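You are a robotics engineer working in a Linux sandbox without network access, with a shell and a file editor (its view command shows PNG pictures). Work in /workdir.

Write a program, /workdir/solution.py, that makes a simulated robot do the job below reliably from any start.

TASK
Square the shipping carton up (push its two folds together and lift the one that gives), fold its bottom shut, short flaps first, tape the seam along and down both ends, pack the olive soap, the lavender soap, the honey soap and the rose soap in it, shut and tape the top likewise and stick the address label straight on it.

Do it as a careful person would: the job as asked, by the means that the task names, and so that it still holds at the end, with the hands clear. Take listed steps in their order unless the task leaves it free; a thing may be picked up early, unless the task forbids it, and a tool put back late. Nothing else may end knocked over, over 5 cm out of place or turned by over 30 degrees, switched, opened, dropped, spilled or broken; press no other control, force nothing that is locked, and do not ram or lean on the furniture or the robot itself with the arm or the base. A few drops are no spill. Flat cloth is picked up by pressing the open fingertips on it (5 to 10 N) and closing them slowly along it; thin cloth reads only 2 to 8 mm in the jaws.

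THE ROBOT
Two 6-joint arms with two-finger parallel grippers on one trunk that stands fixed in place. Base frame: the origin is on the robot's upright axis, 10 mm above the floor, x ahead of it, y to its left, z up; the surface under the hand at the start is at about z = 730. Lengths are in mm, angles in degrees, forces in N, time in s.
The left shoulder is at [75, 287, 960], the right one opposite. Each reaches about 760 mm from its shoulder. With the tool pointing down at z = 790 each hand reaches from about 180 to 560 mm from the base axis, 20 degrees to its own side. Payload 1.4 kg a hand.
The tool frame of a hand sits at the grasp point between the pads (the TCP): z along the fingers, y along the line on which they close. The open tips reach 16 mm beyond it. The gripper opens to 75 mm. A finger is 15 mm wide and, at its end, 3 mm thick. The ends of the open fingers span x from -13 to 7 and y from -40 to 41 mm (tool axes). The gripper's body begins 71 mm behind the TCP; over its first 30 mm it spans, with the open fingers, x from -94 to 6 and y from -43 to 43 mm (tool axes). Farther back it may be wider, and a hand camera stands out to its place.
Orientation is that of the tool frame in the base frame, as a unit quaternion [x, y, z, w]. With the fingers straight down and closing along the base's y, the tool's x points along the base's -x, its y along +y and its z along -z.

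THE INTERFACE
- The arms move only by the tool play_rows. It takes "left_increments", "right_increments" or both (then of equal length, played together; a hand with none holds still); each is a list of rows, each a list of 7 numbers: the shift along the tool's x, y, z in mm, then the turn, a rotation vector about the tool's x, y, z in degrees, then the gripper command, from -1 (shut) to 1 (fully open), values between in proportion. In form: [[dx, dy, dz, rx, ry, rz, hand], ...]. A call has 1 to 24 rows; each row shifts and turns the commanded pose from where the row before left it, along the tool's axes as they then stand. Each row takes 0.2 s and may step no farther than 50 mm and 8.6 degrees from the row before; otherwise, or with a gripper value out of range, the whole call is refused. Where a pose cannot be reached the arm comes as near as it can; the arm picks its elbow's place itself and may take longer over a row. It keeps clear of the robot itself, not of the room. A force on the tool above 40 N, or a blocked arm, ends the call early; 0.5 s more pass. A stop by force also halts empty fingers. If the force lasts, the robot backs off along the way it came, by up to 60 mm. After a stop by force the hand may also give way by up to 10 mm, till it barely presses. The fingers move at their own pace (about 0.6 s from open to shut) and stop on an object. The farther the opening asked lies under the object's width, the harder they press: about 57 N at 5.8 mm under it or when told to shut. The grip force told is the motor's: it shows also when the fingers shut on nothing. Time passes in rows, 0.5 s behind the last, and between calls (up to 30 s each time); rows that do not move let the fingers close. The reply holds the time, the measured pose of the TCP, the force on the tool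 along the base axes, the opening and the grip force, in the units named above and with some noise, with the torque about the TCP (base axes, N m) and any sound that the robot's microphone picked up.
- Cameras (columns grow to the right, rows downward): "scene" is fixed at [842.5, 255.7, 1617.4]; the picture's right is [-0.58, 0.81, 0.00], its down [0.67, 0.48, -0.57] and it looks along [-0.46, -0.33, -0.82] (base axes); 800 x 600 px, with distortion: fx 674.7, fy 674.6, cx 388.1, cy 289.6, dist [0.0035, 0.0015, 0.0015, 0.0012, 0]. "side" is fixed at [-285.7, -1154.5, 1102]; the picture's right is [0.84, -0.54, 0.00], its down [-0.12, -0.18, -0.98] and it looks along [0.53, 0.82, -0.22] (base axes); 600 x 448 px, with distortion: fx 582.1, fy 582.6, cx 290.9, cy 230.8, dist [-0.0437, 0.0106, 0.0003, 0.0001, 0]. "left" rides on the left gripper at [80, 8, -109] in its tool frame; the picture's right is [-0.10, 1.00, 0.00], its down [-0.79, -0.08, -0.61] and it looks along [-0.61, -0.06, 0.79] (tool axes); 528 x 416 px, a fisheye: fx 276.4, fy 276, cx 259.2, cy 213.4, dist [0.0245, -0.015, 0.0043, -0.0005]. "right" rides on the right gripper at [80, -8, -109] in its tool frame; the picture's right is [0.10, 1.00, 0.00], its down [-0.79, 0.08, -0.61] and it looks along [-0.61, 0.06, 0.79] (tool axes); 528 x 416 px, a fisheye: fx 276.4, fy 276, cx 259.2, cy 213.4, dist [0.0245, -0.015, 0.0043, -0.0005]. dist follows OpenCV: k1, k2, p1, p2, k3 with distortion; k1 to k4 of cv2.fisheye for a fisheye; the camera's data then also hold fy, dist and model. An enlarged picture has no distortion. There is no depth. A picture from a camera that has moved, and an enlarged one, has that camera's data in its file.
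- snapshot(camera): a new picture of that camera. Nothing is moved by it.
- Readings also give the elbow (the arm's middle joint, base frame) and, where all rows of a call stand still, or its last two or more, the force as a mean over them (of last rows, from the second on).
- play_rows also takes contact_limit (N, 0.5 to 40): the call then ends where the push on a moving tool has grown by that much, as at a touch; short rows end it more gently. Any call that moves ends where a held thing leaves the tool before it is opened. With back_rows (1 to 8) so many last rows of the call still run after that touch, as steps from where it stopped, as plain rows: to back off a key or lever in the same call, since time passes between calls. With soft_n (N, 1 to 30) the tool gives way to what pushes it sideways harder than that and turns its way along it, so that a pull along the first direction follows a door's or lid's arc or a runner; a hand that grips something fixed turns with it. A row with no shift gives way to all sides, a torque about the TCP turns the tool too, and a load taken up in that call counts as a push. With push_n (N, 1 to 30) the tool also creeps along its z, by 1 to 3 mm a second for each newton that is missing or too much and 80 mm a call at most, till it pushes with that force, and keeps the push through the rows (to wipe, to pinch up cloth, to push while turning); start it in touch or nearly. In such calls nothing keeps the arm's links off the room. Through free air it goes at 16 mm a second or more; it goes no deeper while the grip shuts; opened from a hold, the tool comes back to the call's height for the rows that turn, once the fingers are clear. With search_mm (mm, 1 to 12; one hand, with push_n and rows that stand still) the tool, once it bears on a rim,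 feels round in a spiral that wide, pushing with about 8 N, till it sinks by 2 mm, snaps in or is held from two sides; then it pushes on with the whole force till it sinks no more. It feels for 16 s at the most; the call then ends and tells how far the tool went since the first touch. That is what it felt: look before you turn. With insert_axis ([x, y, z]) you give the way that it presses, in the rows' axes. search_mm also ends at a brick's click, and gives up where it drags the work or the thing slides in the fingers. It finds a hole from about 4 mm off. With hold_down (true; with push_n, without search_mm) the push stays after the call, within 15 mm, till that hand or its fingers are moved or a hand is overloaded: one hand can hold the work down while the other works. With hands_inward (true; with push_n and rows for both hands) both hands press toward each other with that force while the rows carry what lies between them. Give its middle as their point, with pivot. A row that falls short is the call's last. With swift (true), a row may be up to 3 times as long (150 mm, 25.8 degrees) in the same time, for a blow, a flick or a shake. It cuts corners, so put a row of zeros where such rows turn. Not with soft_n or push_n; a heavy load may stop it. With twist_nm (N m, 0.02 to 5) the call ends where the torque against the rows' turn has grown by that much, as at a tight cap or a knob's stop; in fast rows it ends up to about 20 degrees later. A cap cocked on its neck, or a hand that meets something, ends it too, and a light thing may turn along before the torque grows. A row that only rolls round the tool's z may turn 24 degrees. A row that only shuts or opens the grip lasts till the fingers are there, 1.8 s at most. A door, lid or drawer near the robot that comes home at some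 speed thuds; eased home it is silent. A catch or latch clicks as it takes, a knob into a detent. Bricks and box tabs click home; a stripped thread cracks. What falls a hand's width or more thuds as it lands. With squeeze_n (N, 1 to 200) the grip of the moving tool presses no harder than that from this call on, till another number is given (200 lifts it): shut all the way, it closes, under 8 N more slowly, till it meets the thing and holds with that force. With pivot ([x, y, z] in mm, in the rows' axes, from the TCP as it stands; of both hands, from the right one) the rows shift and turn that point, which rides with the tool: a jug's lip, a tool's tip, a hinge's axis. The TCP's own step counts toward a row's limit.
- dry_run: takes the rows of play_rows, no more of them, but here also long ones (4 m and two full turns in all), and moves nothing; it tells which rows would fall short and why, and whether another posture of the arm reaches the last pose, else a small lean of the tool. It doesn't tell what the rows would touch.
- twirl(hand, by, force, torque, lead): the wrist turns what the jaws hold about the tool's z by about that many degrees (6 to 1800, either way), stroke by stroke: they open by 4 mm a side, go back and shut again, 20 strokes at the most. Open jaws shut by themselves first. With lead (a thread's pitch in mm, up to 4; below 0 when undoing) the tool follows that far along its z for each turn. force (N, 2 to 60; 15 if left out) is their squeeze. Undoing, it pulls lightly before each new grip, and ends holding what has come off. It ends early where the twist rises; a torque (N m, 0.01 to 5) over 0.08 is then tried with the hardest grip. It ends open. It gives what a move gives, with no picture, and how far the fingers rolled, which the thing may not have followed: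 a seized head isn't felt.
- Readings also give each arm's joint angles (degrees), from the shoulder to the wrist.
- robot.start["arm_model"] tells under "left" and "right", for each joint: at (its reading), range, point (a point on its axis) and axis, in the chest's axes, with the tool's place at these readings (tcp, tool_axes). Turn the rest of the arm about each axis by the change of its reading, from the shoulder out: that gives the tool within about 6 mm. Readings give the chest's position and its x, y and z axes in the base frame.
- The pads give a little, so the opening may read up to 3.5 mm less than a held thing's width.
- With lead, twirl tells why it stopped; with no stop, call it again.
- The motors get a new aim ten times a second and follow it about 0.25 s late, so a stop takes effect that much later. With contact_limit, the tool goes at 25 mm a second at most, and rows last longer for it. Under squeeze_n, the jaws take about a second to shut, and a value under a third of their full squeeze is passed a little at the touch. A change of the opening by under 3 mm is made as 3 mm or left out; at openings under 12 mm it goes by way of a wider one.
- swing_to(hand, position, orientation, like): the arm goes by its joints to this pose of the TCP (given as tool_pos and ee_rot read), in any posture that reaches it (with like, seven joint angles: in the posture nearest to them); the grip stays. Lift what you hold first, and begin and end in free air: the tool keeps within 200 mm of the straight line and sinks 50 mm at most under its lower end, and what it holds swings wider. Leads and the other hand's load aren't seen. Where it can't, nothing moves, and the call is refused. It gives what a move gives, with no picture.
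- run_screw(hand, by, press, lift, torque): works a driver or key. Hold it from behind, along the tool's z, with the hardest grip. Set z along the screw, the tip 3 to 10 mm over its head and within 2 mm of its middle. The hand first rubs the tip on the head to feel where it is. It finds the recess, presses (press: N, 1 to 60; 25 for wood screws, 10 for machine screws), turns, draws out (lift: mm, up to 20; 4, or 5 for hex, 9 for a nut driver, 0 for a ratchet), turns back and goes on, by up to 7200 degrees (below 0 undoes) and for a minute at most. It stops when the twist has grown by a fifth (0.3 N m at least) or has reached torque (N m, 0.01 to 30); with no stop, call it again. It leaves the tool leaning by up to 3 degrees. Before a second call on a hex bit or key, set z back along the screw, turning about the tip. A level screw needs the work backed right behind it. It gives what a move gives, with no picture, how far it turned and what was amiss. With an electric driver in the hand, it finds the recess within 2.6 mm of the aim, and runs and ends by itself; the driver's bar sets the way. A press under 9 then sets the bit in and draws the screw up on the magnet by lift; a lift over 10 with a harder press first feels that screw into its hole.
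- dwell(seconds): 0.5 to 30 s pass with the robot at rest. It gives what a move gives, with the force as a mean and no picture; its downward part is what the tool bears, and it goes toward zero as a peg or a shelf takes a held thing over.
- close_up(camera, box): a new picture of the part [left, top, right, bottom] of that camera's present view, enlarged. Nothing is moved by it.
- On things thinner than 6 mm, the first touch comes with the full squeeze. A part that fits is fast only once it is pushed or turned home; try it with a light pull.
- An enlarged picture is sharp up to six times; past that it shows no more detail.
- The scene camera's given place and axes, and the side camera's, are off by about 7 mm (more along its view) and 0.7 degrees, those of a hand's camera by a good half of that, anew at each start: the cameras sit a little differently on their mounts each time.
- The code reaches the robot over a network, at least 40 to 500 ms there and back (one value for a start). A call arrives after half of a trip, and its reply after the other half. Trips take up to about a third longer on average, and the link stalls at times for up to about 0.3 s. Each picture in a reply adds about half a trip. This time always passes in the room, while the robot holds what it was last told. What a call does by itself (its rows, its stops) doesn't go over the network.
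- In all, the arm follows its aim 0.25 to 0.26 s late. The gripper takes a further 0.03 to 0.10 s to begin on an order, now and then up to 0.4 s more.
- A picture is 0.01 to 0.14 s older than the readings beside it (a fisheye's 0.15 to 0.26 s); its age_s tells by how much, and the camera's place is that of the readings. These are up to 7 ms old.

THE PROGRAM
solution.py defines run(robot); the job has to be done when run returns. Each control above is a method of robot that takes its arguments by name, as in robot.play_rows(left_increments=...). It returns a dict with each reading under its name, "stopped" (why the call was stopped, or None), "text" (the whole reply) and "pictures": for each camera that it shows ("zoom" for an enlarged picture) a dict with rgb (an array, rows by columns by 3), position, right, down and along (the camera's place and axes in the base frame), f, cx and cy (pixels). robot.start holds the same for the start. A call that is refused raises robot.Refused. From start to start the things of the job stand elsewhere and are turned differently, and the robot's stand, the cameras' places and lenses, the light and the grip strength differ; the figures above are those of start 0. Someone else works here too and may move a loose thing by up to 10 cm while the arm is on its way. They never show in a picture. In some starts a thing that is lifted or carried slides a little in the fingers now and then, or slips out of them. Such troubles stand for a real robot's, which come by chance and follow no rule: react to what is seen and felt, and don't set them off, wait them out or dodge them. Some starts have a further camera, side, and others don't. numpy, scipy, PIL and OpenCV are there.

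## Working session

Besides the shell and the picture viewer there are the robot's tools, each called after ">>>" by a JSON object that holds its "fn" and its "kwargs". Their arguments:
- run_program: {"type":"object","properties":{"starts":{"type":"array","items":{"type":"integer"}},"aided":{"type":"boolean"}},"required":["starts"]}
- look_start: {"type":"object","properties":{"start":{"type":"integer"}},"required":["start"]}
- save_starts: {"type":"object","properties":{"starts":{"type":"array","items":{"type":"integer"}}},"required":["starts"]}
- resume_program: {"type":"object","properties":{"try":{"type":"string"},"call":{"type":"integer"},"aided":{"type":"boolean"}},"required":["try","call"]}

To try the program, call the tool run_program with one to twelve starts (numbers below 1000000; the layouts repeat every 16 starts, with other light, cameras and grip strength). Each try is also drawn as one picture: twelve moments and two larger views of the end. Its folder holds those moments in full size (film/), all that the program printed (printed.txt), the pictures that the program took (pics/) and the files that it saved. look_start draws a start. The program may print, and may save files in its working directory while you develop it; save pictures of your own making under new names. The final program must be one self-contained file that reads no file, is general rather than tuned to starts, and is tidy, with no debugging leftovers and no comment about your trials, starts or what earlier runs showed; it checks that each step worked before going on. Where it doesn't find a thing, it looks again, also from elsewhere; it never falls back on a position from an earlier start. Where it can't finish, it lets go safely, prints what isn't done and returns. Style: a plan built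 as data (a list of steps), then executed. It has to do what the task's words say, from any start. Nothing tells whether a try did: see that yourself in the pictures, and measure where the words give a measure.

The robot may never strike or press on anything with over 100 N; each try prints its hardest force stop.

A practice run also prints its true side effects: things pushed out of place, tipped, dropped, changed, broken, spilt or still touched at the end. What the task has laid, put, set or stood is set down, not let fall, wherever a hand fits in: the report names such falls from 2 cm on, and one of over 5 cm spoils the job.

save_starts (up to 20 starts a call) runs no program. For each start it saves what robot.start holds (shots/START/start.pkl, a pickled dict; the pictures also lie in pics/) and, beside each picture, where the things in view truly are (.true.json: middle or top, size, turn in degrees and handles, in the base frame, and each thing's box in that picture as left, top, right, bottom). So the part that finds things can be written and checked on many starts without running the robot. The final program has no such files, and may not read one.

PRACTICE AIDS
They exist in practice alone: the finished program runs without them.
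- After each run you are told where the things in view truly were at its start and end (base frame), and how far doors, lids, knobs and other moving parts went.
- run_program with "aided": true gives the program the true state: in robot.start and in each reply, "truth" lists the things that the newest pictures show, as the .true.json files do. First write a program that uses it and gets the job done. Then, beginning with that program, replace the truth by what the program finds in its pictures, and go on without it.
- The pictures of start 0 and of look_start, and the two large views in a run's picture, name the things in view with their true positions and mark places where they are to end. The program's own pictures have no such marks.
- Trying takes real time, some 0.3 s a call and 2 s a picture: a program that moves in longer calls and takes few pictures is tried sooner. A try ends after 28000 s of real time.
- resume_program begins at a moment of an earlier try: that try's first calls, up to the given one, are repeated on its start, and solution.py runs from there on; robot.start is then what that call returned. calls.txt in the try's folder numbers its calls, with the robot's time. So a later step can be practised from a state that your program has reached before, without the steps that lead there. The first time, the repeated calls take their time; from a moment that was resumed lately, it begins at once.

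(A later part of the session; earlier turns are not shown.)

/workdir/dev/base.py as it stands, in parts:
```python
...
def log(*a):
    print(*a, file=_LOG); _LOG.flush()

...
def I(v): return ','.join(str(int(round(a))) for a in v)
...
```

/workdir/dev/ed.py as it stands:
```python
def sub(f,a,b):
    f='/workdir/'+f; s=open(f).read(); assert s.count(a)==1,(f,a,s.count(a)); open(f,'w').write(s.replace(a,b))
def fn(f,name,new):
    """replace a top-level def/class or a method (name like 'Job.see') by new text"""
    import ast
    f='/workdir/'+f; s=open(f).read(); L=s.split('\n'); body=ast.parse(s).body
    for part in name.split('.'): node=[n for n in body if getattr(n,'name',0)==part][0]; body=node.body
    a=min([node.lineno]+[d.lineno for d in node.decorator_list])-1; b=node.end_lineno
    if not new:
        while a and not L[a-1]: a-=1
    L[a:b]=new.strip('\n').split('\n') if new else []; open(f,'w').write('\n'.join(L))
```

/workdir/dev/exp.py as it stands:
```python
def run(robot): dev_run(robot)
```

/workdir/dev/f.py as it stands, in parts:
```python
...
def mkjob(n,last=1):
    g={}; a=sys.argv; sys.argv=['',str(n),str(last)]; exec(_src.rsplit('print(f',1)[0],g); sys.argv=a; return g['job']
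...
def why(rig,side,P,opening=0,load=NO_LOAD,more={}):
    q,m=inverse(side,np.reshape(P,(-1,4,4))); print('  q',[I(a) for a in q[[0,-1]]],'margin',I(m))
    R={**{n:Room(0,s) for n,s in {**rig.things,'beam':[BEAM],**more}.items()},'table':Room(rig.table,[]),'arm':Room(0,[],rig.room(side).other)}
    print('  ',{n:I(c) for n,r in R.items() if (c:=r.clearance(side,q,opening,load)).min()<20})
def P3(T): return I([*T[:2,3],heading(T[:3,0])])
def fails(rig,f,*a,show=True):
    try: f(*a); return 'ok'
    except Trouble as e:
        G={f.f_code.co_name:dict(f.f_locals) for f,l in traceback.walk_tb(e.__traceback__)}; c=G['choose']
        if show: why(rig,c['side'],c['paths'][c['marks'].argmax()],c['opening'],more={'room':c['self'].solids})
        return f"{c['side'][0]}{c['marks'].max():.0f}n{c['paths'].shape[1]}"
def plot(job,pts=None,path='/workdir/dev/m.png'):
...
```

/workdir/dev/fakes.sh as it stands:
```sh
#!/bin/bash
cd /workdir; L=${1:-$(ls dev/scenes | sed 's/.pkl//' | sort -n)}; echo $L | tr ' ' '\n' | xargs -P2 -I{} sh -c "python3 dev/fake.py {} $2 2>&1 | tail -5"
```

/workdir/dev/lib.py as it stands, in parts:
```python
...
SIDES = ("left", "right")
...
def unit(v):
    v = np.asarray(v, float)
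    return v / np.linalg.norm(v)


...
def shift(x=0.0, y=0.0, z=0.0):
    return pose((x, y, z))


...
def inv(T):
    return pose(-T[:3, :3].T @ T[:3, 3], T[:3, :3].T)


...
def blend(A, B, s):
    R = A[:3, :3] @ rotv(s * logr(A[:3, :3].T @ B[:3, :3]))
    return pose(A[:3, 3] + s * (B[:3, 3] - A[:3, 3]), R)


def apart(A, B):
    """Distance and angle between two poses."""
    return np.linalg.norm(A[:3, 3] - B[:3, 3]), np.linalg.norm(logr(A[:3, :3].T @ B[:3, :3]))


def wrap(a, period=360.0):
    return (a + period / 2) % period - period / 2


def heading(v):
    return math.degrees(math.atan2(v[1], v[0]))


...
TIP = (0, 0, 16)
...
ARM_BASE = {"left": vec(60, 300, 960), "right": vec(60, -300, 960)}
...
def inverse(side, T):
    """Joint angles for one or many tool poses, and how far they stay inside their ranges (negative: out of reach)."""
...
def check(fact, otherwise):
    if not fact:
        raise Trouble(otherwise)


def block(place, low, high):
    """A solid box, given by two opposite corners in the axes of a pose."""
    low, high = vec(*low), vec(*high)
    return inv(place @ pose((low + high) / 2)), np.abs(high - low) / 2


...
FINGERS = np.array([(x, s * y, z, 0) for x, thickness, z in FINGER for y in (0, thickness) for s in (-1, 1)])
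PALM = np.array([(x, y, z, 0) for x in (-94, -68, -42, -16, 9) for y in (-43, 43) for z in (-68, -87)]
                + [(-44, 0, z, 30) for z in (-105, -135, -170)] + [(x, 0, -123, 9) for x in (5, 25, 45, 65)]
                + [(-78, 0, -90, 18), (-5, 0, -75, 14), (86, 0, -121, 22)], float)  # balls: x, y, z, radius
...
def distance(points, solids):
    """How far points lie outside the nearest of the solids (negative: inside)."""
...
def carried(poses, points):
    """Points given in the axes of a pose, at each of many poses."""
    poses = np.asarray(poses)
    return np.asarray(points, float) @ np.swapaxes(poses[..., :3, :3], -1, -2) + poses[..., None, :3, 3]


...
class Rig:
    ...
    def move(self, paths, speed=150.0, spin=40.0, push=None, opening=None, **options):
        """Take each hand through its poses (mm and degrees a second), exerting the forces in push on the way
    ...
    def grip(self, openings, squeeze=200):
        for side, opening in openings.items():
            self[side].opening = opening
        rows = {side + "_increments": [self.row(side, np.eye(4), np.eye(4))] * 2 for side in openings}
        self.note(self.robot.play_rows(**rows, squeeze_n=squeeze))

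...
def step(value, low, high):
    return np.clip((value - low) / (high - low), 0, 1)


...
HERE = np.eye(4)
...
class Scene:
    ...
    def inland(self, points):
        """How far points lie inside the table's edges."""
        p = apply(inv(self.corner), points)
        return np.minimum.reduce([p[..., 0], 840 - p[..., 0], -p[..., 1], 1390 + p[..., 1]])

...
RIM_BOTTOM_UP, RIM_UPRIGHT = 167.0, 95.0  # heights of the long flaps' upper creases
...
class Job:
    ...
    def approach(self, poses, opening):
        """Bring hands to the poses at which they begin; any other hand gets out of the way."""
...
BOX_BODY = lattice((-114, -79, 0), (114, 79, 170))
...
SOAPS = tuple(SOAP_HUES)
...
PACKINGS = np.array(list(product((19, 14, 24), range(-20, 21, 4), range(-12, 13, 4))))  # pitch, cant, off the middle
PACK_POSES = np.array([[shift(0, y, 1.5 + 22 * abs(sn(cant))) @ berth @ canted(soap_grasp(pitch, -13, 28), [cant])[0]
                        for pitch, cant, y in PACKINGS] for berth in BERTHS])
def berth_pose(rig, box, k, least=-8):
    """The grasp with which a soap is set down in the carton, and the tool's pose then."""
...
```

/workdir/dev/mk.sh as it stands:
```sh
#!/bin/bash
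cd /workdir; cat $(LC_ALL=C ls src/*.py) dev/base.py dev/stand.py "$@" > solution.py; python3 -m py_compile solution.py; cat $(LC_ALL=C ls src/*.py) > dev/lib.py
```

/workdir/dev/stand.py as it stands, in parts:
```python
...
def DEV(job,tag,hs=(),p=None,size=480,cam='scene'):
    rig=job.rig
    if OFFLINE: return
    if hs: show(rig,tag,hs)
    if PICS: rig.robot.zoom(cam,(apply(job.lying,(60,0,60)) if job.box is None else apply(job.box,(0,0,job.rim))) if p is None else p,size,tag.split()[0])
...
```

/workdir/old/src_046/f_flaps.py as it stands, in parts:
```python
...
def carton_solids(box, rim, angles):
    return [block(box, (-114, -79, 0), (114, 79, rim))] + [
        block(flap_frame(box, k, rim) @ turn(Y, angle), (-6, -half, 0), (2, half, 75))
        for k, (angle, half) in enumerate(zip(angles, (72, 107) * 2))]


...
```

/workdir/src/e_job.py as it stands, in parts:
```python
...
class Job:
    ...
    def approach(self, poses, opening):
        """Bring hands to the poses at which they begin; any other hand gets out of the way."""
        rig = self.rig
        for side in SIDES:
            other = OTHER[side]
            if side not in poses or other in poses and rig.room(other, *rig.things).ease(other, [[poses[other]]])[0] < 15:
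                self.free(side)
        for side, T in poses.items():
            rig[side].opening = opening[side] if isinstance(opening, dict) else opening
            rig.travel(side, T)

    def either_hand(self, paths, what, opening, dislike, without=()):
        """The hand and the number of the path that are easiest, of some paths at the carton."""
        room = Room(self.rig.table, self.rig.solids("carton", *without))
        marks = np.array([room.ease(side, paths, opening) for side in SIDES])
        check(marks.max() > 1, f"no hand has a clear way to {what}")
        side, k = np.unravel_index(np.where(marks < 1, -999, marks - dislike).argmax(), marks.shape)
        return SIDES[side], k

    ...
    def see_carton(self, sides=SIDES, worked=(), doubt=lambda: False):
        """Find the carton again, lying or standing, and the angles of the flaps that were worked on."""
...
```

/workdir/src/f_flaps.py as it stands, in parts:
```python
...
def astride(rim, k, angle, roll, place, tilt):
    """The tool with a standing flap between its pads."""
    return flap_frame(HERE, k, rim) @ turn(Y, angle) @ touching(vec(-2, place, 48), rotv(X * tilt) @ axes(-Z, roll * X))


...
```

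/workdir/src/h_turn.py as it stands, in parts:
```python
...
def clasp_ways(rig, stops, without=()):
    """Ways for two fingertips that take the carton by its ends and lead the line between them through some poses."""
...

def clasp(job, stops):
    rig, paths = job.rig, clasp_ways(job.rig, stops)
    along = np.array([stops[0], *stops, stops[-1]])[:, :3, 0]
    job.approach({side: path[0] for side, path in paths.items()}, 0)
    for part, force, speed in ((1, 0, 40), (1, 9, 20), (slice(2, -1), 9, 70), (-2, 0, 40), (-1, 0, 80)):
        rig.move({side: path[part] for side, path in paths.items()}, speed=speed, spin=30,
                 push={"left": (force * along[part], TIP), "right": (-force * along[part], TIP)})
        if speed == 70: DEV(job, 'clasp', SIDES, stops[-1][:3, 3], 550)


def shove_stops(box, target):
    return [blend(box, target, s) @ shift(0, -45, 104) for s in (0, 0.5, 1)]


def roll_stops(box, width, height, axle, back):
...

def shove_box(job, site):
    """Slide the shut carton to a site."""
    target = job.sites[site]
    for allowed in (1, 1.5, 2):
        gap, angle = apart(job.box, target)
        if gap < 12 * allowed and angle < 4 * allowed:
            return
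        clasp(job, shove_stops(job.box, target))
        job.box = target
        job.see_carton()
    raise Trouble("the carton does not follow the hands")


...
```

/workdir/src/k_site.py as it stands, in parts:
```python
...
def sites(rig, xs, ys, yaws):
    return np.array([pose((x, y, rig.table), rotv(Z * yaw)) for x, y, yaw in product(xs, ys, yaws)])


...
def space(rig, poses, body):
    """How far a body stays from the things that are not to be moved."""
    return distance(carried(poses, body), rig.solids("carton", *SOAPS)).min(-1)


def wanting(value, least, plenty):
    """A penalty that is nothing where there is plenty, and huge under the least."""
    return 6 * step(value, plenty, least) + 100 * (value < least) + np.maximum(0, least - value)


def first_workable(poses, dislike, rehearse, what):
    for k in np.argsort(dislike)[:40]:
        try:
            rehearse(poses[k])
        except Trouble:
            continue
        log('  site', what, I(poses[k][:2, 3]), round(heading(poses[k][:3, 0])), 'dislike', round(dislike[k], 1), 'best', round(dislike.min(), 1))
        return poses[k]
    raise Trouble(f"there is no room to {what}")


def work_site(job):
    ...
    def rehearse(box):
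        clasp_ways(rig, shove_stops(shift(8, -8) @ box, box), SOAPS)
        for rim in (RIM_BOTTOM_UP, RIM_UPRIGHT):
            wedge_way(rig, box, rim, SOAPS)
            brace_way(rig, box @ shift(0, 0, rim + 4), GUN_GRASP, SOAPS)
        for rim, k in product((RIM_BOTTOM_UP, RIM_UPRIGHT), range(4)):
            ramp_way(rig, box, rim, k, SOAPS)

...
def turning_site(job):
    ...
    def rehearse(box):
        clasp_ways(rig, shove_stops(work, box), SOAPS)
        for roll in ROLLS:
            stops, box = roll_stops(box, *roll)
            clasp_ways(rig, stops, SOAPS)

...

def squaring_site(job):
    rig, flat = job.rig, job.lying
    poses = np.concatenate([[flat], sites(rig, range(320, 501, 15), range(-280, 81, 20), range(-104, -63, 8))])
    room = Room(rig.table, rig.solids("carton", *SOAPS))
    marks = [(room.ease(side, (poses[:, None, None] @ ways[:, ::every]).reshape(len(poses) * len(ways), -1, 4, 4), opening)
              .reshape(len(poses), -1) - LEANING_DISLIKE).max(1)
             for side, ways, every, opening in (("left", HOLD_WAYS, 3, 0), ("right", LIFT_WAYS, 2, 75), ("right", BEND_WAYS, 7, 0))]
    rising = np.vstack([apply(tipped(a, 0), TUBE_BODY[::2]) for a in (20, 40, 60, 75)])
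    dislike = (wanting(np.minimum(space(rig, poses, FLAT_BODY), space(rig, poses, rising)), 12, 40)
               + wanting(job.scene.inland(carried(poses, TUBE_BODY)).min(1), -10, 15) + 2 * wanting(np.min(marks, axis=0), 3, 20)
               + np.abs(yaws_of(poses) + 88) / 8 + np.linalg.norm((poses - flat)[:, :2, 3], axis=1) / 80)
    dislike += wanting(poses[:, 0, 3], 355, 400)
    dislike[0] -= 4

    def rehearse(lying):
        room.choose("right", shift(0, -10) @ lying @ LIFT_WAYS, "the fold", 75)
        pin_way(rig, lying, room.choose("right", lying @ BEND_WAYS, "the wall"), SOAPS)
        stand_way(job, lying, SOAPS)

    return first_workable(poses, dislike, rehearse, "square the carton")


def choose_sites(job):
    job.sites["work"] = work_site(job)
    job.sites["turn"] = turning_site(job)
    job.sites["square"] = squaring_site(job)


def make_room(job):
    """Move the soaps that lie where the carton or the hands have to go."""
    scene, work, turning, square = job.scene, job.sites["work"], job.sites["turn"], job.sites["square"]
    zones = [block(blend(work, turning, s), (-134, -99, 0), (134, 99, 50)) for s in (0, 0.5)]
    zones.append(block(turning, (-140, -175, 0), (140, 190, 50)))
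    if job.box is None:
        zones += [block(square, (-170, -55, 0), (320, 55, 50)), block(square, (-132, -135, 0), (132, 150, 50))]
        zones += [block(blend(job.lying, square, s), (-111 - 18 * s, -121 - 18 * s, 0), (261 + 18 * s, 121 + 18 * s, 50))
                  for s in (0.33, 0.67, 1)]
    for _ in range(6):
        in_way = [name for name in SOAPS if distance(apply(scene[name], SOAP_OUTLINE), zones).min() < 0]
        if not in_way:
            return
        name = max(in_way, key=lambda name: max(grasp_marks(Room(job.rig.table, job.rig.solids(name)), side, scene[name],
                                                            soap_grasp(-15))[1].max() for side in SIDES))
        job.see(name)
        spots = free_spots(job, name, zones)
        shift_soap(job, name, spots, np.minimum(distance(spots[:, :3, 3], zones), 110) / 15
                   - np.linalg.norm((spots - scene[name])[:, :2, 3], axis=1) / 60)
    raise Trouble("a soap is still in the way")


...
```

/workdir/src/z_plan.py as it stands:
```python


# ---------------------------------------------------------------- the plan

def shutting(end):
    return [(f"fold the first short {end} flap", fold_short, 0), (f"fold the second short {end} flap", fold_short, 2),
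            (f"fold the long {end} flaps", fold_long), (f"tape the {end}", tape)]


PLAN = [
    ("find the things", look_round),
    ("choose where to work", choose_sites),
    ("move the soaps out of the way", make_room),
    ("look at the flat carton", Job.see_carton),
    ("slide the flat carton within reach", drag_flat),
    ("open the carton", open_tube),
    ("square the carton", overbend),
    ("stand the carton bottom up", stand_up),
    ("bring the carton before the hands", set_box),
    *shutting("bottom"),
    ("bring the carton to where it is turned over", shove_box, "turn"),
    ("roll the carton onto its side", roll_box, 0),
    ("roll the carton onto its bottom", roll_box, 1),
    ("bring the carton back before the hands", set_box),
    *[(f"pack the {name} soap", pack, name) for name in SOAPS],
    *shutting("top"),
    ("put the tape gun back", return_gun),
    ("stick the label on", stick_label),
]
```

```bash
cd /workdir && python3 - <<'E'
import sys; sys.path.insert(0,'dev'); from ed import *
f='src/h_turn.py'
fn(f,'clasp','''
def clasp(job, stops):
    rig, paths = job.rig, clasp_ways(job.rig, stops)
    along = np.array([stops[0], *stops, stops[-1]])[:, :3, 0]
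    squeeze, drag = (14, 1.8) if job.packed else (9, 0)
    job.approach({side: path[0] for side, path in paths.items()}, 0)
    for part, force, pull, speed in ((1, 0, 0, 40), (1, squeeze, 0, 20), (slice(2, -1), squeeze, drag, 70),
                                     (-2, 0, 0, 40), (-1, 0, 0, 80)):
        push = {side: (inward * force * along[part] + pull * unit((path[-2] - path[1])[:3, 3]), TIP)
                for inward, (side, path) in zip((1, -1), paths.items())}
        rig.move({side: path[part] for side, path in paths.items()}, speed=speed, spin=30, push=push)
        if speed == 70: DEV(job, 'clasp', SIDES, stops[-1][:3, 3], 550)
''')
fn(f,'shove_stops','''
def shove_stops(box, target, rim):
    return [blend(box, target, s) @ shift(0, -45, 104 if rim == RIM_BOTTOM_UP else 62) for s in np.linspace(0, 1, 5)]
''')
sub(f,'shove_stops(job.box, target)','shove_stops(job.box, target, job.rim)')
f='src/k_site.py'
sub(f,'shove_stops(work, box)','shove_stops(work, box, RIM_BOTTOM_UP)')
sub(f,'shove_stops(shift(8, -8) @ box, box)','shove_stops(shift(8, -8) @ box, box, RIM_BOTTOM_UP)')
sub(f,'''def squaring_site(job):''','''def packing_site(job):
    rig, work, rolled = job.rig, job.sites["work"], job.sites["turn"] @ shift(0, 90, 0)
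    boxes = sites(rig, range(320, 481, 15), range(-140, 101, 20), (-140, -130, -122, -115))
    reach = inverse("left", boxes[:, None, None] @ PACK_POSES[:2, np.abs(PACKINGS[:, 1]) == 12])[1].max(2).min(1)
    across = np.array([wrap(heading(box[:3, 3] - ARM_BASE["left"]) - heading(box[:3, 1])) for box in boxes])
    ways = np.array([[blend(box, end, s) for end in (work, rolled) for s in (0.25, 0.5, 0.75)] for box in boxes])
    dislike = (wanting(space(rig, boxes, BOX_BODY), 15, 45) + wanting(space(rig, ways, BOX_BODY).min(1), 5, 25)
               + wanting(job.scene.inland(carried(boxes, BOX_BODY)).min(1), -60, 10) + wanting(reach, 2, 15)
               + wanting(-np.abs(across), -14, -5) + np.linalg.norm((boxes - work)[:, :2, 3], axis=1) / 40)

    def rehearse(box):
        for k in range(4):
            berth_pose(rig, box, k, 4)
        for start, end in ((rolled, box), (box, work)):
            clasp_ways(rig, shove_stops(start, end, RIM_UPRIGHT), SOAPS)

    return first_workable(boxes, dislike, rehearse, "pack the carton")


def squaring_site(job):''')
sub(f,'''    job.sites["square"] =''','''    job.sites["pack"] = packing_site(job)
    job.sites["square"] =''')
sub(f,'''    zones.append(block(turning, (-140, -175, 0), (140, 190, 50)))
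''','''    zones += [block(turning, (-140, -175, 0), (140, 190, 50)), block(job.sites["pack"], (-160, -110, 0), (160, 110, 50))]
''')
sub('src/z_plan.py','''    ("bring the carton back before the hands", set_box),
    *[(f"pack the {name} soap", pack, name) for name in SOAPS],
''','''    ("bring the carton near the soaps", shove_box, "pack"),
    *[(f"pack the {name} soap", pack, name) for name in SOAPS],
    ("bring the carton back before the hands", shove_box, "work"),
''')
E
dev/mk.sh dev/exp.py; time SHOW=x dev/fakes.sh
```

```text
L0 robot 0s cpu 10s FAIL #1 choose where to work: there is no room to pack @choose_sites>packing_site>first_workable
L1 robot 690s cpu 21s FAIL #19 pack the honey soap: no hand can move the honey soap @pack>shift_soap><lambda>>check
L3 robot 0s cpu 12s FAIL #1 choose where to work: there is no room to pack @choose_sites>packing_site>first_workable
L2 robot 893s cpu 26s 
L5 robot 0s cpu 7s FAIL #1 choose where to work: there is no room to turn over @choose_sites>turning_site>first_workable
L4 robot 109s cpu 20s FAIL #6 square the carton: the left hand finds no clear way @overbend>approach>travel>route
L8 robot 0s cpu 11s FAIL #1 choose where to work: there is no room to pack @choose_sites>packing_site>first_workable
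L6 robot 913s cpu 27s 
L12 robot 0s cpu 11s FAIL #1 choose where to work: there is no room to pack @choose_sites>packing_site>first_workable
L9 robot 895s cpu 26s 
L14 robot 138s cpu 17s FAIL #6 square the carton: the left hand finds no clear way @overbend>approach>travel>route
L13 robot 978s cpu 51s 
real	2m19.212s
user	3m56.490s
sys	0m11.582s
```

```bash
cd /workdir && python3 - <<'E'
import sys; sys.path.insert(0,'dev'); from ed import *
sub('dev/f.py',"; c=G['choose']\n","\n        if 'choose' not in G: return [k for k in G if k not in('<lambda>','check')][-1]+(str(G['berth_pose']['k'])+':'+I([G['berth_pose']['marks'].max()]) if 'berth_pose' in G else '')\n        c=G['choose']\n")
E
cat > dev/t.py <<'E'
from f import *
for n,nm in ((0,'packing_site'),(3,'packing_site'),(12,'packing_site'),(5,'turning_site')):
    job=mkjob(n,2); rig=job.rig; F=job.F[nm]; b=F['boxes']; k=np.argsort(F['dislike'])[:24:4]; print(n,P3(F['work']),[(P3(b[i]),round(F['dislike'][i]),fails(rig,F['rehearse'],b[i],show=i==k[0])) for i in k])
job=mkjob(14,9); rig=job.rig; F=job.F['route']; print(P3(job.lying),F['side'],F['wanted'],F['way'],F['least'][F['way'][:-1],F['way'][1:]]); why(rig,F['side'],[F['start'],F['end']],F['opening']); print(F['opening'])
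E
cd dev && python3 t.py
```

```text
  q ['12,-20,179,-15,8,64', '-8,78,28,95,30,-52'] margin -4,0,18,47,37,4,-7
   {'beam': '-34,-25,8,73,91,62,49', 'room': '-34,-25,8,73,91,51,33'}
0 430,-160,-52 [('380,-140,-140', 1, 'r-11n7'), ('365,-120,-140', 2, 'r0n7'), ('350,-80,-140', 3, 'r-5n7'), ('350,-140,-140', 3, 'r-2n7'), ('380,-100,-140', 4, 'r-8n7'), ('320,-60,-140', 5, 'r-3n7')]
  q ['-25,58,64,77,32,-17', '-2,-32,177,7,23,69'] margin 11,15,39,43,20,1,-1
   {'beam': '73,77,98,74,36,19,4', 'room': '73,77,98,74,36,19,4'}
3 430,-160,-52 [('365,-140,-140', 2, 'r-2n7'), ('350,-100,-140', 4, 'r-1n7'), ('335,-120,-140', 7, 'r-5n7'), ('380,-120,-140', 8, 'r1n7'), ('320,-120,-140', 10, 'r-5n7'), ('335,-60,-140', 11, 'r-3n7')]
  q ['41,15,168,-57,-30,50', '-13,82,22,87,59,-72'] margin 7,12,13,33,32,8,-3
   {}
12 510,-140,-52 [('470,-60,-130', 4, 'r-5n7'), ('470,-20,-130', 5, 'r-5n7'), ('470,20,-122', 6, 'r-5n7'), ('470,40,-122', 7, 'r-5n7'), ('455,0,-122', 7, 'r-5n7'), ('470,60,-122', 7, 'r-5n7')]
  q ['-59,30,130,-32,3,-122', '5,35,112,38,-52,-24'] margin 0,0,14,32,43,38,38
   {'walls': '98,101,84,66,30,-48,-72', 'room': '58,65,83,66,30,-48,-72'}
5 420,-240,-55 [('425,35,-88', 4, 'l-0n7'), ('425,10,-88', 5, 'l-0n13'), ('425,60,-88', 6, 'l-0n7'), ('410,10,-88', 6, 'l-2n13'), ('455,10,-76', 7, 'l-0n13'), ('455,-15,-76', 7, 'l-0n13')]
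395,-120,-96 left 2.7219839883986228 [np.int32(0), np.int32(18), 1] [20.9 -1.8]
  q ['-92,44,60,78,58,62', '-77,48,85,38,26,36'] margin 11,44
   {'carton': '147,4', 'beam': '60,5'}
75.0
```

```bash
cd /workdir && python3 - <<'E'
import sys; sys.path.insert(0,'dev'); from ed import *
f='src/h_turn.py'
fn(f,'clasp','''
def clasp(job, stops):
    rig, paths = job.rig, clasp_ways(job.rig, stops)
    along = np.array([stops[0], *stops, stops[-1]])[:, :3, 0]
    job.approach({side: path[0] for side, path in paths.items()}, 0)
    for part, force, speed in ((1, 0, 40), (1, 9, 20), (slice(2, -1), 9, 70), (-2, 0, 40), (-1, 0, 80)):
        rig.move({side: path[part] for side, path in paths.items()}, speed=speed, spin=30,
                 push={"left": (force * along[part], TIP), "right": (-force * along[part], TIP)})
        if speed == 70: DEV(job, 'clasp', SIDES, stops[-1][:3, 3], 550)
''')
fn(f,'shove_stops','''
def shove_stops(box, target):
    return [blend(box, target, s) @ shift(0, -45, 104) for s in (0, 0.5, 1)]
''')
sub(f,'shove_stops(job.box, target, job.rim)','shove_stops(job.box, target)')
sub(f,'''def shove_box(job, site):
    """Slide the shut carton to a site."""
    target = job.sites[site]''','''def shove_box(job):
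    """Slide the carton to where there is room to roll it."""
    target = job.sites["turn"]''')
f='src/f_flaps.py'
fn(f,'set_box','''
def tow_way(job, start, end, rim, flaps=(0, 0, 0, 0), without=()):
    """A hand and its way that take the open carton by a long flap from one place to another."""
    ways = list(product((1, 3), (1, -1), (0, -35, 35), range(-45, 46, 15)))
    grasps = np.array([astride(rim, way[0], flaps[way[0]], *way[1:]) for way in ways])
    stops = np.array([shift(0, 0, 55) @ start] + [blend(start, end, s) for s in np.linspace(0, 1, 4)] + [shift(0, 0, 55) @ end])
    cramped = distance(carried(grasps, np.vstack([FINGERS, PALM])[:, :3]), carton_solids(HERE, rim, flaps)[1::2]).min(1) < 12
    cramped |= (distance(carried(grasps, PALM[:, :3]), carton_solids(HERE, rim, flaps)) - PALM[:, 3]).min(1) < 8
    side, k = job.either_hand(stops @ grasps[~cramped, None], "a flap", 46, np.abs(ways)[~cramped, 2:].sum(1) / 15, without)
    return side, stops @ grasps[~cramped][k]


def tow_box(job, site):
    """Slide the open carton to a site."""
    rig, site = job.rig, job.sites[site]
    for allowed in (1, 1, 2):
        gap, angle = apart(job.box, site)
        if gap < 12 * allowed and angle < 3.5 * allowed:
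            return
        side, path = tow_way(job, job.box, site, job.rim, job.flaps)
        job.approach({side: path[0]}, 46)
        rig.move({side: path[1]}, speed=80)
        rig.grip({side: 0})
        rig.move({side: shift(0, 0, 3) @ path[2:-1]}, speed=80, spin=30)
        DEV(job, 'towed', [side])
        for T in (path[-2] @ inv(rig[side].pose) @ path[-2], path[-2]):  # makes up for the arm's lag
            rig.move({side: T}, speed=50)
        rig.grip({side: 36})
        rig.move({side: path[-1]})
        job.box = site
        job.see_carton([side])
    check(apart(job.box, site)[0] < 25, "the carton does not follow the hand")
''')
f='src/k_site.py'
sub(f,'shove_stops(work, box, RIM_BOTTOM_UP)','shove_stops(work, box)')
sub(f,'box, box, RIM_BOTTOM_UP)','box, box)')
sub(f,'clasp_ways(rig, shove_stops(start, end, RIM_UPRIGHT), SOAPS)','tow_way(job, start, end, RIM_UPRIGHT, without=SOAPS)')
sub(f,'''    for k in np.argsort(dislike)[:40]:
        try:
            rehearse(poses[k])
        except Trouble:
            continue
''','''    """The least disliked pose at which a rehearsal goes through; those near one that fails are tried later."""
    for _ in range(40):
        k = dislike.argmin()
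        try:
            rehearse(poses[k])
        except Trouble:
            away = np.linalg.norm((poses - poses[k])[:, :2] * (100, 100, 0, 1), axis=(1, 2))
            dislike = dislike + 100 * (away < 1) + 2 * step(away, 60, 0)
            continue
''')
sub(f,'(-140, -130, -122, -115)','range(-146, -113, 8)')
f='src/z_plan.py'
sub(f,'hands", set_box)','hands", tow_box, "work")'); sub(f,'shove_box, "turn"','shove_box'); sub(f,'shove_box, "pack"','tow_box, "pack"'); sub(f,'shove_box, "work"','tow_box, "work"')
sub('src/e_job.py','''        for side, T in poses.items():
            rig[side].opening = opening[side] if isinstance(opening, dict) else opening
''','''        rig.grip(opening if isinstance(opening, dict) else dict.fromkeys(poses, opening))
        for side, T in poses.items():
''')
E
dev/mk.sh dev/exp.py; time SHOW=x dev/fakes.sh
```

```text
L1 robot 695s cpu 21s FAIL #19 pack the honey soap: no hand can move the honey soap @pack>shift_soap><lambda>>check
L0 robot 874s cpu 36s 
L2 robot 899s cpu 25s 
L3 robot 909s cpu 26s 
L4 robot 871s cpu 25s 
L5 robot 72s cpu 13s FAIL #2 move the soaps out of the way: no hand can move the olive soap @make_room>shift_soap><lambda>>check
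L6 robot 946s cpu 26s 
L8 robot 900s cpu 25s 
L12 robot 897s cpu 20s 
L9 robot 895s cpu 26s 
L14 robot 972s cpu 27s 
L13 robot 902s cpu 38s 
real	2m46.739s
user	5m4.351s
sys	0m14.815s
```

```bash
cd /workdir
echo 'def run(robot): dev_run(robot,last=9)' > dev/exp.py; dev/mk.sh dev/exp.py; cat > dev/logs.sh <<'E'
#!/bin/bash
# usage: logs.sh [from-step] : logs of all starts of the last run
cd /workdir; N=$(ls runs | sort -n | tail -1 | cut -d_ -f1); for D in runs/${N}_*; do echo "== $D"; sed -n "/^#${1:-[0-9]*} /,\$p" $D/log.txt | sed 's/ the carton//; s/  */ /g; s/ the / /g' | cut -c1-200 | awk '/^#/{printf "\n%s %s %s", $1,$2,$3; next}{printf ";%s",$0}'; echo; done
E
chmod +x dev/logs.sh
```

```text
(no output)
```

>>> {"fn": "run_program", "kwargs": {"starts": [7,10,11,15], "aided": true}}

```text
start 7: the program ran to its end; ended at 295 s after 163 calls; force stops 0; side effects: none; picture: runs/048_start7/film.png
truly, at the start (base frame, mm): shipping carton middle [412.0, -76.0, 735.0], turned -89.0 degrees; olive soap middle [323.0, 152.0, 750.0], turned 177.0 degrees; shipping carton inside top [372.0, -76.0, 812.0], turned -89.0 degrees; lavender soap middle [348.0, 287.0, 750.0], turned -26.0 degrees; honey soap middle [444.0, 115.0, 750.0], turned -3.0 degrees; rose soap middle [493.0, 283.0, 750.0], turned -161.0 degrees; address label middle [551.0, 151.0, 808.0], turned -89.0 degrees; shipping carton left bottom flap middle [331.0, -42.0, 742.0], turned to 0.0 degrees (shut 90.0, open 0.0); shipping carton front bottom flap middle [328.0, -77.0, 735.0], turned to 0.0 degrees (shut 90.0, open 0.0); shipping carton left wall middle [411.0, -41.0, 742.0], turned to 2.0 degrees (shut 90.0, open 0.0); shipping carton back bottom flap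 middle [330.0, -227.0, 744.0], turned to 0.0 degrees (shut 90.0, open 0.0); shipping carton left top flap middle [491.0, -39.0, 742.0], turned to 0.0 degrees (shut 90.0, open 0.0); label feeder middle [589.0, 152.0, 771.0], turned -89.0 degrees; shipping carton back wall middle [414.0, -226.0, 744.0], turned to 178.0 degrees (shut 90.0, open 0.0); shipping carton front top flap middle [496.0, -74.0, 735.0], turned to 0.0 degrees (shut 90.0, open 0.0); shipping carton right bottom flap middle [335.0, -262.0, 738.0], turned to -0.0 degrees (shut 90.0, open 0.0)
truly, at the end (base frame, mm): shipping carton middle [374.0, -196.0, 855.0], turned -50.0 degrees; olive soap middle [323.0, 152.0, 750.0], turned 177.0 degrees; shipping carton inside top [434.0, -147.0, 894.0], turned -50.0 degrees; lavender soap middle [348.0, 287.0, 750.0], turned -26.0 degrees; honey soap middle [442.0, 384.0, 750.0], turned -28.0 degrees; rose soap middle [493.0, 283.0, 750.0], turned -161.0 degrees; address label middle [551.0, 151.0, 808.0], turned -89.0 degrees; shipping carton front bottom flap middle [375.0, -195.0, 939.0], turned to 1.1 degrees (shut 90.0, open 0.0); shipping carton left bottom flap middle [366.0, -65.0, 935.0], turned to 0.0 degrees (shut 90.0, open 0.0); shipping carton back bottom flap middle [499.0, -107.0, 939.0], turned to 0.6 degrees (shut 90.0, open 0.0); shipping carton right bottom flap middle [508.0, -238.0, 935.0], turned to -0.0 degrees (shut 90.0, open 0.0); shipping carton left wall middle [366.0, -65.0, 855.0], turned to 85.8 degrees (shut 90.0, open 0.0); shipping carton right wall middle [508.0, -238.0, 855.0], turned to 85.8 degrees (shut 90.0, open 0.0); shipping carton front top flap middle [375.0, -195.0, 771.0], turned to 1.2 degrees (shut 90.0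, open 0.0); shipping carton back wall middle [500.0, -107.0, 855.0], turned to 94.2 degrees (shut 90.0, open 0.0); shipping carton right top flap middle [508.0, -238.0, 775.0], turned to -0.0 degrees (shut 90.0, open 0.0)
truly, parts that move: shipping carton left bottom flap turns from 90 (shut) to 0 (open) degrees: 0 at the start, 0 to 0 on the way, 0 at the end; shipping carton front bottom flap turns from 90 (shut) to 0 (open) degrees: 0 at the start, 0 to 3.7 on the way, 1.1 at the end; shipping carton left wall turns from 90 (shut) to 0 (open) degrees: 2 at the start, 2 to 101.8 on the way, 85.8 at the end; shipping carton back bottom flap turns from 90 (shut) to 0 (open) degrees: 0 at the start, -3.4 to 0.6 on the way, 0.6 at the end; shipping carton left top flap turns from 90 (shut) to 0 (open) degrees: 0 at the start, 0 to 2 on the way, 1.4 at the end; shipping carton back wall turns from 90 (shut) to 0 (open) degrees: 178 at the start, 45 to 178 on the way, 94.2 at the end; shipping carton front top flap turns from 90 (shut) to 0 (open) degrees: 0 at the start, 0 to 1.7 on the way, 1.2 at the end; shipping carton right bottom flap turns from 90 (shut) to 0 (open) degrees: -0 at the start, -0 to -0 on the way, -0 at the end

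start 10: the program ran to its end; ended at 295 s after 188 calls; force stops 0; side effects: none; picture: runs/048_start10/film.png
truly, at the start (base frame, mm): olive soap middle [323.0, 4.0, 754.0], turned 177.0 degrees; shipping carton inside top [362.0, -228.0, 816.0], turned -115.0 degrees; lavender soap middle [365.0, 193.0, 754.0], turned 164.0 degrees; honey soap middle [459.0, -22.0, 754.0], turned 159.0 degrees; rose soap middle [482.0, 115.0, 754.0], turned 111.0 degrees; address label middle [583.0, 9.0, 812.0], turned -120.0 degrees; shipping carton left bottom flap middle [341.0, -179.0, 745.0], turned to 0.0 degrees (shut 90.0, open 0.0); shipping carton front bottom flap middle [322.0, -209.0, 739.0], turned to 0.0 degrees (shut 90.0, open 0.0); shipping carton left wall middle [413.0, -213.0, 745.0], turned to 2.0 degrees (shut 90.0, open 0.0); shipping carton back bottom flap middle [258.0, -344.0, 748.0], turned to 0.0 degrees (shut 90.0, open 0.0); shipping carton left top flap middle [485.0, -247.0, 745.0], turned to 0.0 degrees (shut 90.0, open 0.0); shipping carton front top flap middle [474.0, -281.0, 739.0], turned to 0.0 degrees (shut 90.0, open 0.0); shipping carton back wall middle [333.0, -380.0, 748.0], turned to 178.0 degrees (shut 90.0, open 0.0); shipping carton right bottom flap middle [246.0, -377.0, 741.0], turned to -0.0 degrees (shut 90.0, open 0.0); shipping carton right wall middle [318.0, -412.0, 741.0], turned to 2.0 degrees (shut 90.0, open 0.0); shipping carton back top flap middle [409.0, -416.0, 748.0], turned to 0.0 degrees (shut 90.0, open 0.0)
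truly, at the end (base frame, mm): shipping carton middle [410.0, -151.0, 859.0], turned -91.0 degrees; olive soap middle [316.0, 78.0, 754.0], turned 91.0 degrees; shipping carton inside top [486.0, -153.0, 898.0], turned -91.0 degrees; lavender soap middle [365.0, 193.0, 754.0], turned 164.0 degrees; honey soap middle [590.0, 178.0, 754.0], turned 171.0 degrees; rose soap middle [482.0, 115.0, 754.0], turned 111.0 degrees; address label middle [583.0, 9.0, 812.0], turned -120.0 degrees; shipping carton right bottom flap middle [477.0, -294.0, 939.0], turned to -0.1 degrees (shut 90.0, open 0.0); shipping carton front bottom flap middle [410.0, -151.0, 942.0], turned to -0.1 degrees (shut 90.0, open 0.0); shipping carton right wall middle [477.0, -294.0, 859.0], turned to 67.0 degrees (shut 90.0, open 0.0); shipping carton left bottom flap middle [483.0, -70.0, 939.0], turned to -0.8 degrees (shut 90.0, open 0.0); shipping carton back bottom flap middle [550.0, -212.0, 942.0], turned to 1.3 degrees (shut 90.0, open 0.0); shipping carton right top flap middle [477.0, -294.0, 779.0], turned to -0.0 degrees (shut 90.0, open 0.0); shipping carton front top flap middle [410.0, -151.0, 775.0], turned to 1.1 degrees (shut 90.0, open 0.0); shipping carton back wall middle [550.0, -212.0, 859.0], turned to 113.0 degrees (shut 90.0, open 0.0); shipping carton left wall middle [483.0, -70.0, 859.0], turned to 67.0 degrees (shut 90.0, open 0.0)
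truly, parts that move: shipping carton left bottom flap turns from 90 (shut) to 0 (open) degrees: 0 at the start, -0.8 to 5 on the way, -0.8 at the end; shipping carton front bottom flap turns from 90 (shut) to 0 (open) degrees: 0 at the start, -0.6 to 0 on the way, -0.1 at the end; shipping carton left wall turns from 90 (shut) to 0 (open) degrees: 2 at the start, 2 to 104.6 on the way, 67 at the end; shipping carton back bottom flap turns from 90 (shut) to 0 (open) degrees: 0 at the start, -3.5 to 2.2 on the way, 1.3 at the end; shipping carton left top flap turns from 90 (shut) to 0 (open) degrees: 0 at the start, 0 to 4.9 on the way, -0 at the end; shipping carton front top flap turns from 90 (shut) to 0 (open) degrees: 0 at the start, 0 to 13.6 on the way, 1.1 at the end; shipping carton back wall turns from 90 (shut) to 0 (open) degrees: 178 at the start, 46.6 to 178 on the way, 113 at the end; shipping carton right bottom flap turns from 90 (shut) to 0 (open) degrees: -0 at the start, -0.1 to -0 on the way, -0.1 at the end

start 11: the program ran to its end; ended at 268 s after 163 calls; force stops 0; side effects: none; picture: runs/048_start11/film.png
truly, at the start (base frame, mm): shipping carton middle [442.0, -265.0, 733.0], turned -53.0 degrees; olive soap middle [426.0, -40.0, 748.0], turned 149.0 degrees; shipping carton inside top [411.0, -289.0, 810.0], turned -53.0 degrees; lavender soap middle [389.0, 200.0, 748.0], turned -176.0 degrees; honey soap middle [569.0, 176.0, 748.0], turned 146.0 degrees; rose soap middle [340.0, 56.0, 748.0], turned -107.0 degrees; address label middle [612.0, 9.0, 806.0], turned -130.0 degrees; shipping carton left bottom flap middle [357.0, -285.0, 740.0], turned to 0.0 degrees (shut 90.0, open 0.0); shipping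 carton left wall middle [421.0, -237.0, 740.0], turned to 2.0 degrees (shut 90.0, open 0.0); shipping carton front bottom flap middle [375.0, -315.0, 733.0], turned to 0.0 degrees (shut 90.0, open 0.0); shipping carton left top flap middle [485.0, -189.0, 740.0], turned to 0.0 degrees (shut 90.0, open 0.0); shipping carton front top flap middle [509.0, -214.0, 733.0], turned to 0.0 degrees (shut 90.0, open 0.0); shipping carton back bottom flap middle [466.0, -435.0, 742.0], turned to 0.0 degrees (shut 90.0, open 0.0); shipping carton back wall middle [533.0, -384.0, 742.0], turned to 178.0 degrees (shut 90.0, open 0.0); shipping carton back top flap middle [600.0, -334.0, 742.0], turned to 0.0 degrees (shut 90.0, open 0.0); shipping carton right bottom flap middle [490.0, -461.0, 736.0], turned to -0.0 degrees (shut 90.0, open 0.0)
truly, at the end (base frame, mm): shipping carton middle [319.0, -203.0, 733.0], turned -91.0 degrees; olive soap middle [495.0, 296.0, 748.0], turned 170.0 degrees; shipping carton inside top [279.0, -202.0, 810.0], turned -91.0 degrees; lavender soap middle [389.0, 200.0, 748.0], turned -176.0 degrees; honey soap middle [569.0, 176.0, 748.0], turned 146.0 degrees; rose soap middle [340.0, 56.0, 748.0], turned -107.0 degrees; address label middle [612.0, 9.0, 806.0], turned -130.0 degrees; shipping carton back top flap middle [402.0, -231.0, 884.0], turned to 0.2 degrees (shut 90.0, open 0.0); shipping carton back wall middle [318.0, -229.0, 885.0], turned to 100.1 degrees (shut 90.0, open 0.0); shipping carton back bottom flap middle [234.0, -227.0, 884.0], turned to 1.1 degrees (shut 90.0, open 0.0); shipping carton left top flap middle [401.0, -107.0, 809.0], turned to 1.2 degrees (shut 90.0, open 0.0); shipping carton right wall middle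 [316.0, -328.0, 809.0], turned to 79.9 degrees (shut 90.0, open 0.0); shipping carton right bottom flap middle [236.0, -326.0, 808.0], turned to -0.1 degrees (shut 90.0, open 0.0); shipping carton left wall middle [321.0, -104.0, 809.0], turned to 79.9 degrees (shut 90.0, open 0.0); shipping carton right top flap middle [396.0, -330.0, 808.0], turned to -0.0 degrees (shut 90.0, open 0.0); shipping carton left bottom flap middle [241.0, -103.0, 809.0], turned to 0.7 degrees (shut 90.0, open 0.0)
truly, parts that move: shipping carton left bottom flap turns from 90 (shut) to 0 (open) degrees: 0 at the start, 0 to 0.7 on the way, 0.7 at the end; shipping carton left wall turns from 90 (shut) to 0 (open) degrees: 2 at the start, 2 to 101.4 on the way, 79.9 at the end; shipping carton front bottom flap turns from 90 (shut) to 0 (open) degrees: 0 at the start, 0 to 0 on the way, -0 at the end; shipping carton left top flap turns from 90 (shut) to 0 (open) degrees: 0 at the start, 0 to 1.2 on the way, 1.2 at the end; shipping carton front top flap turns from 90 (shut) to 0 (open) degrees: 0 at the start, 0 to 0.1 on the way, 0.1 at the end; shipping carton back bottom flap turns from 90 (shut) to 0 (open) degrees: 0 at the start, -0.8 to 1.1 on the way, 1.1 at the end; shipping carton back wall turns from 90 (shut) to 0 (open) degrees: 178 at the start, 45 to 178 on the way, 100.1 at the end; shipping carton back top flap turns from 90 (shut) to 0 (open) degrees: 0 at the start, 0 to 0.2 on the way, 0.2 at the end

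start 15: the program ran to its end; ended at 174 s after 113 calls; force stops 0; side effects: none; picture: runs/048_start15/film.png
truly, at the start (base frame, mm): shipping carton middle [371.0, -282.0, 737.0], turned -12.0 degrees; olive soap middle [279.0, -11.0, 751.0], turned -34.0 degrees; shipping carton inside top [363.0, -321.0, 813.0], turned -12.0 degrees; lavender soap middle [301.0, 153.0, 751.0], turned 93.0 degrees; honey soap middle [473.0, -40.0, 751.0], turned -30.0 degrees; rose soap middle [486.0, 67.0, 751.0], turned -26.0 degrees; address label middle [592.0, -61.0, 810.0], turned -75.0 degrees; shipping carton left wall middle [337.0, -275.0, 743.0], turned to 2.0 degrees (shut 90.0, open 0.0); shipping carton left top flap middle [354.0, -197.0, 743.0], turned to 0.0 degrees (shut 90.0, open 0.0); shipping carton left bottom flap middle [320.0, -353.0, 743.0], turned to 0.0 degrees (shut 90.0, open 0.0); shipping carton front top flap middle [389.0, -200.0, 737.0], turned to 0.0 degrees (shut 90.0, open 0.0); shipping carton front bottom flap middle [354.0, -364.0, 737.0], turned to 0.0 degrees (shut 90.0, open 0.0); shipping carton back wall middle [518.0, -313.0, 746.0], turned to 178.0 degrees (shut 90.0, open 0.0); shipping carton back top flap middle [535.0, -231.0, 746.0], turned to 0.0 degrees (shut 90.0, open 0.0); shipping carton back bottom flap middle [501.0, -395.0, 746.0], turned to 0.0 degrees (shut 90.0, open 0.0); shipping carton right bottom flap middle [536.0, -399.0, 739.0], turned to -0.0 degrees (shut 90.0, open 0.0)
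truly, at the end (base frame, mm): shipping carton middle [371.0, -282.0, 737.0], turned -12.0 degrees; olive soap middle [546.0, 256.0, 751.0], turned -9.0 degrees; shipping carton inside top [363.0, -321.0, 813.0], turned -12.0 degrees; lavender soap middle [322.0, 280.0, 751.0], turned 170.0 degrees; honey soap middle [473.0, -40.0, 751.0], turned -30.0 degrees; rose soap middle [645.0, 108.0, 751.0], turned -10.0 degrees; address label middle [592.0, -61.0, 810.0], turned -75.0 degrees; label feeder middle [629.0, -51.0, 772.0], turned -75.0 degrees; shipping carton front top flap middle [389.0, -200.0, 737.0], turned to 0.0 degrees (shut 90.0, open 0.0); shipping carton left top flap middle [354.0, -197.0, 743.0], turned to 0.0 degrees (shut 90.0, open 0.0); shipping carton back top flap middle [535.0, -231.0, 746.0], turned to 0.0 degrees (shut 90.0, open 0.0); shipping carton right top flap middle [569.0, -242.0, 739.0], turned to -0.0 degrees (shut 90.0, open 0.0); shipping carton left wall middle [337.0, -275.0, 743.0], turned to 2.0 degrees (shut 90.0, open 0.0); shipping carton back wall middle [518.0, -313.0, 746.0], turned to 178.0 degrees (shut 90.0, open 0.0); shipping carton left bottom flap middle [320.0, -353.0, 743.0], turned to 0.0 degrees (shut 90.0, open 0.0); shipping carton front bottom flap middle [354.0, -364.0, 737.0], turned to 0.0 degrees (shut 90.0, open 0.0)
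truly, parts that move: shipping carton left wall turns from 90 (shut) to 0 (open) degrees: 2 at the start, 2 to 2 on the way, 2 at the end; shipping carton left top flap turns from 90 (shut) to 0 (open) degrees: 0 at the start, 0 to 0 on the way, 0 at the end; shipping carton left bottom flap turns from 90 (shut) to 0 (open) degrees: 0 at the start, 0 to 0 on the way, 0 at the end; shipping carton front top flap turns from 90 (shut) to 0 (open) degrees: 0 at the start, 0 to 0 on the way, 0 at the end; shipping carton front bottom flap turns from 90 (shut) to 0 (open) degrees: 0 at the start, 0 to 0 on the way, 0 at the end; shipping carton back wall turns from 90 (shut) to 0 (open) degrees: 178 at the start, 178 to 178 on the way, 178 at the end; shipping carton back top flap turns from 90 (shut) to 0 (open) degrees: 0 at the start, 0 to 0 on the way, 0 at the end; shipping carton back bottom flap turns from 90 (shut) to 0 (open) degrees: 0 at the start, 0 to 0 on the way, 0 at the end
```

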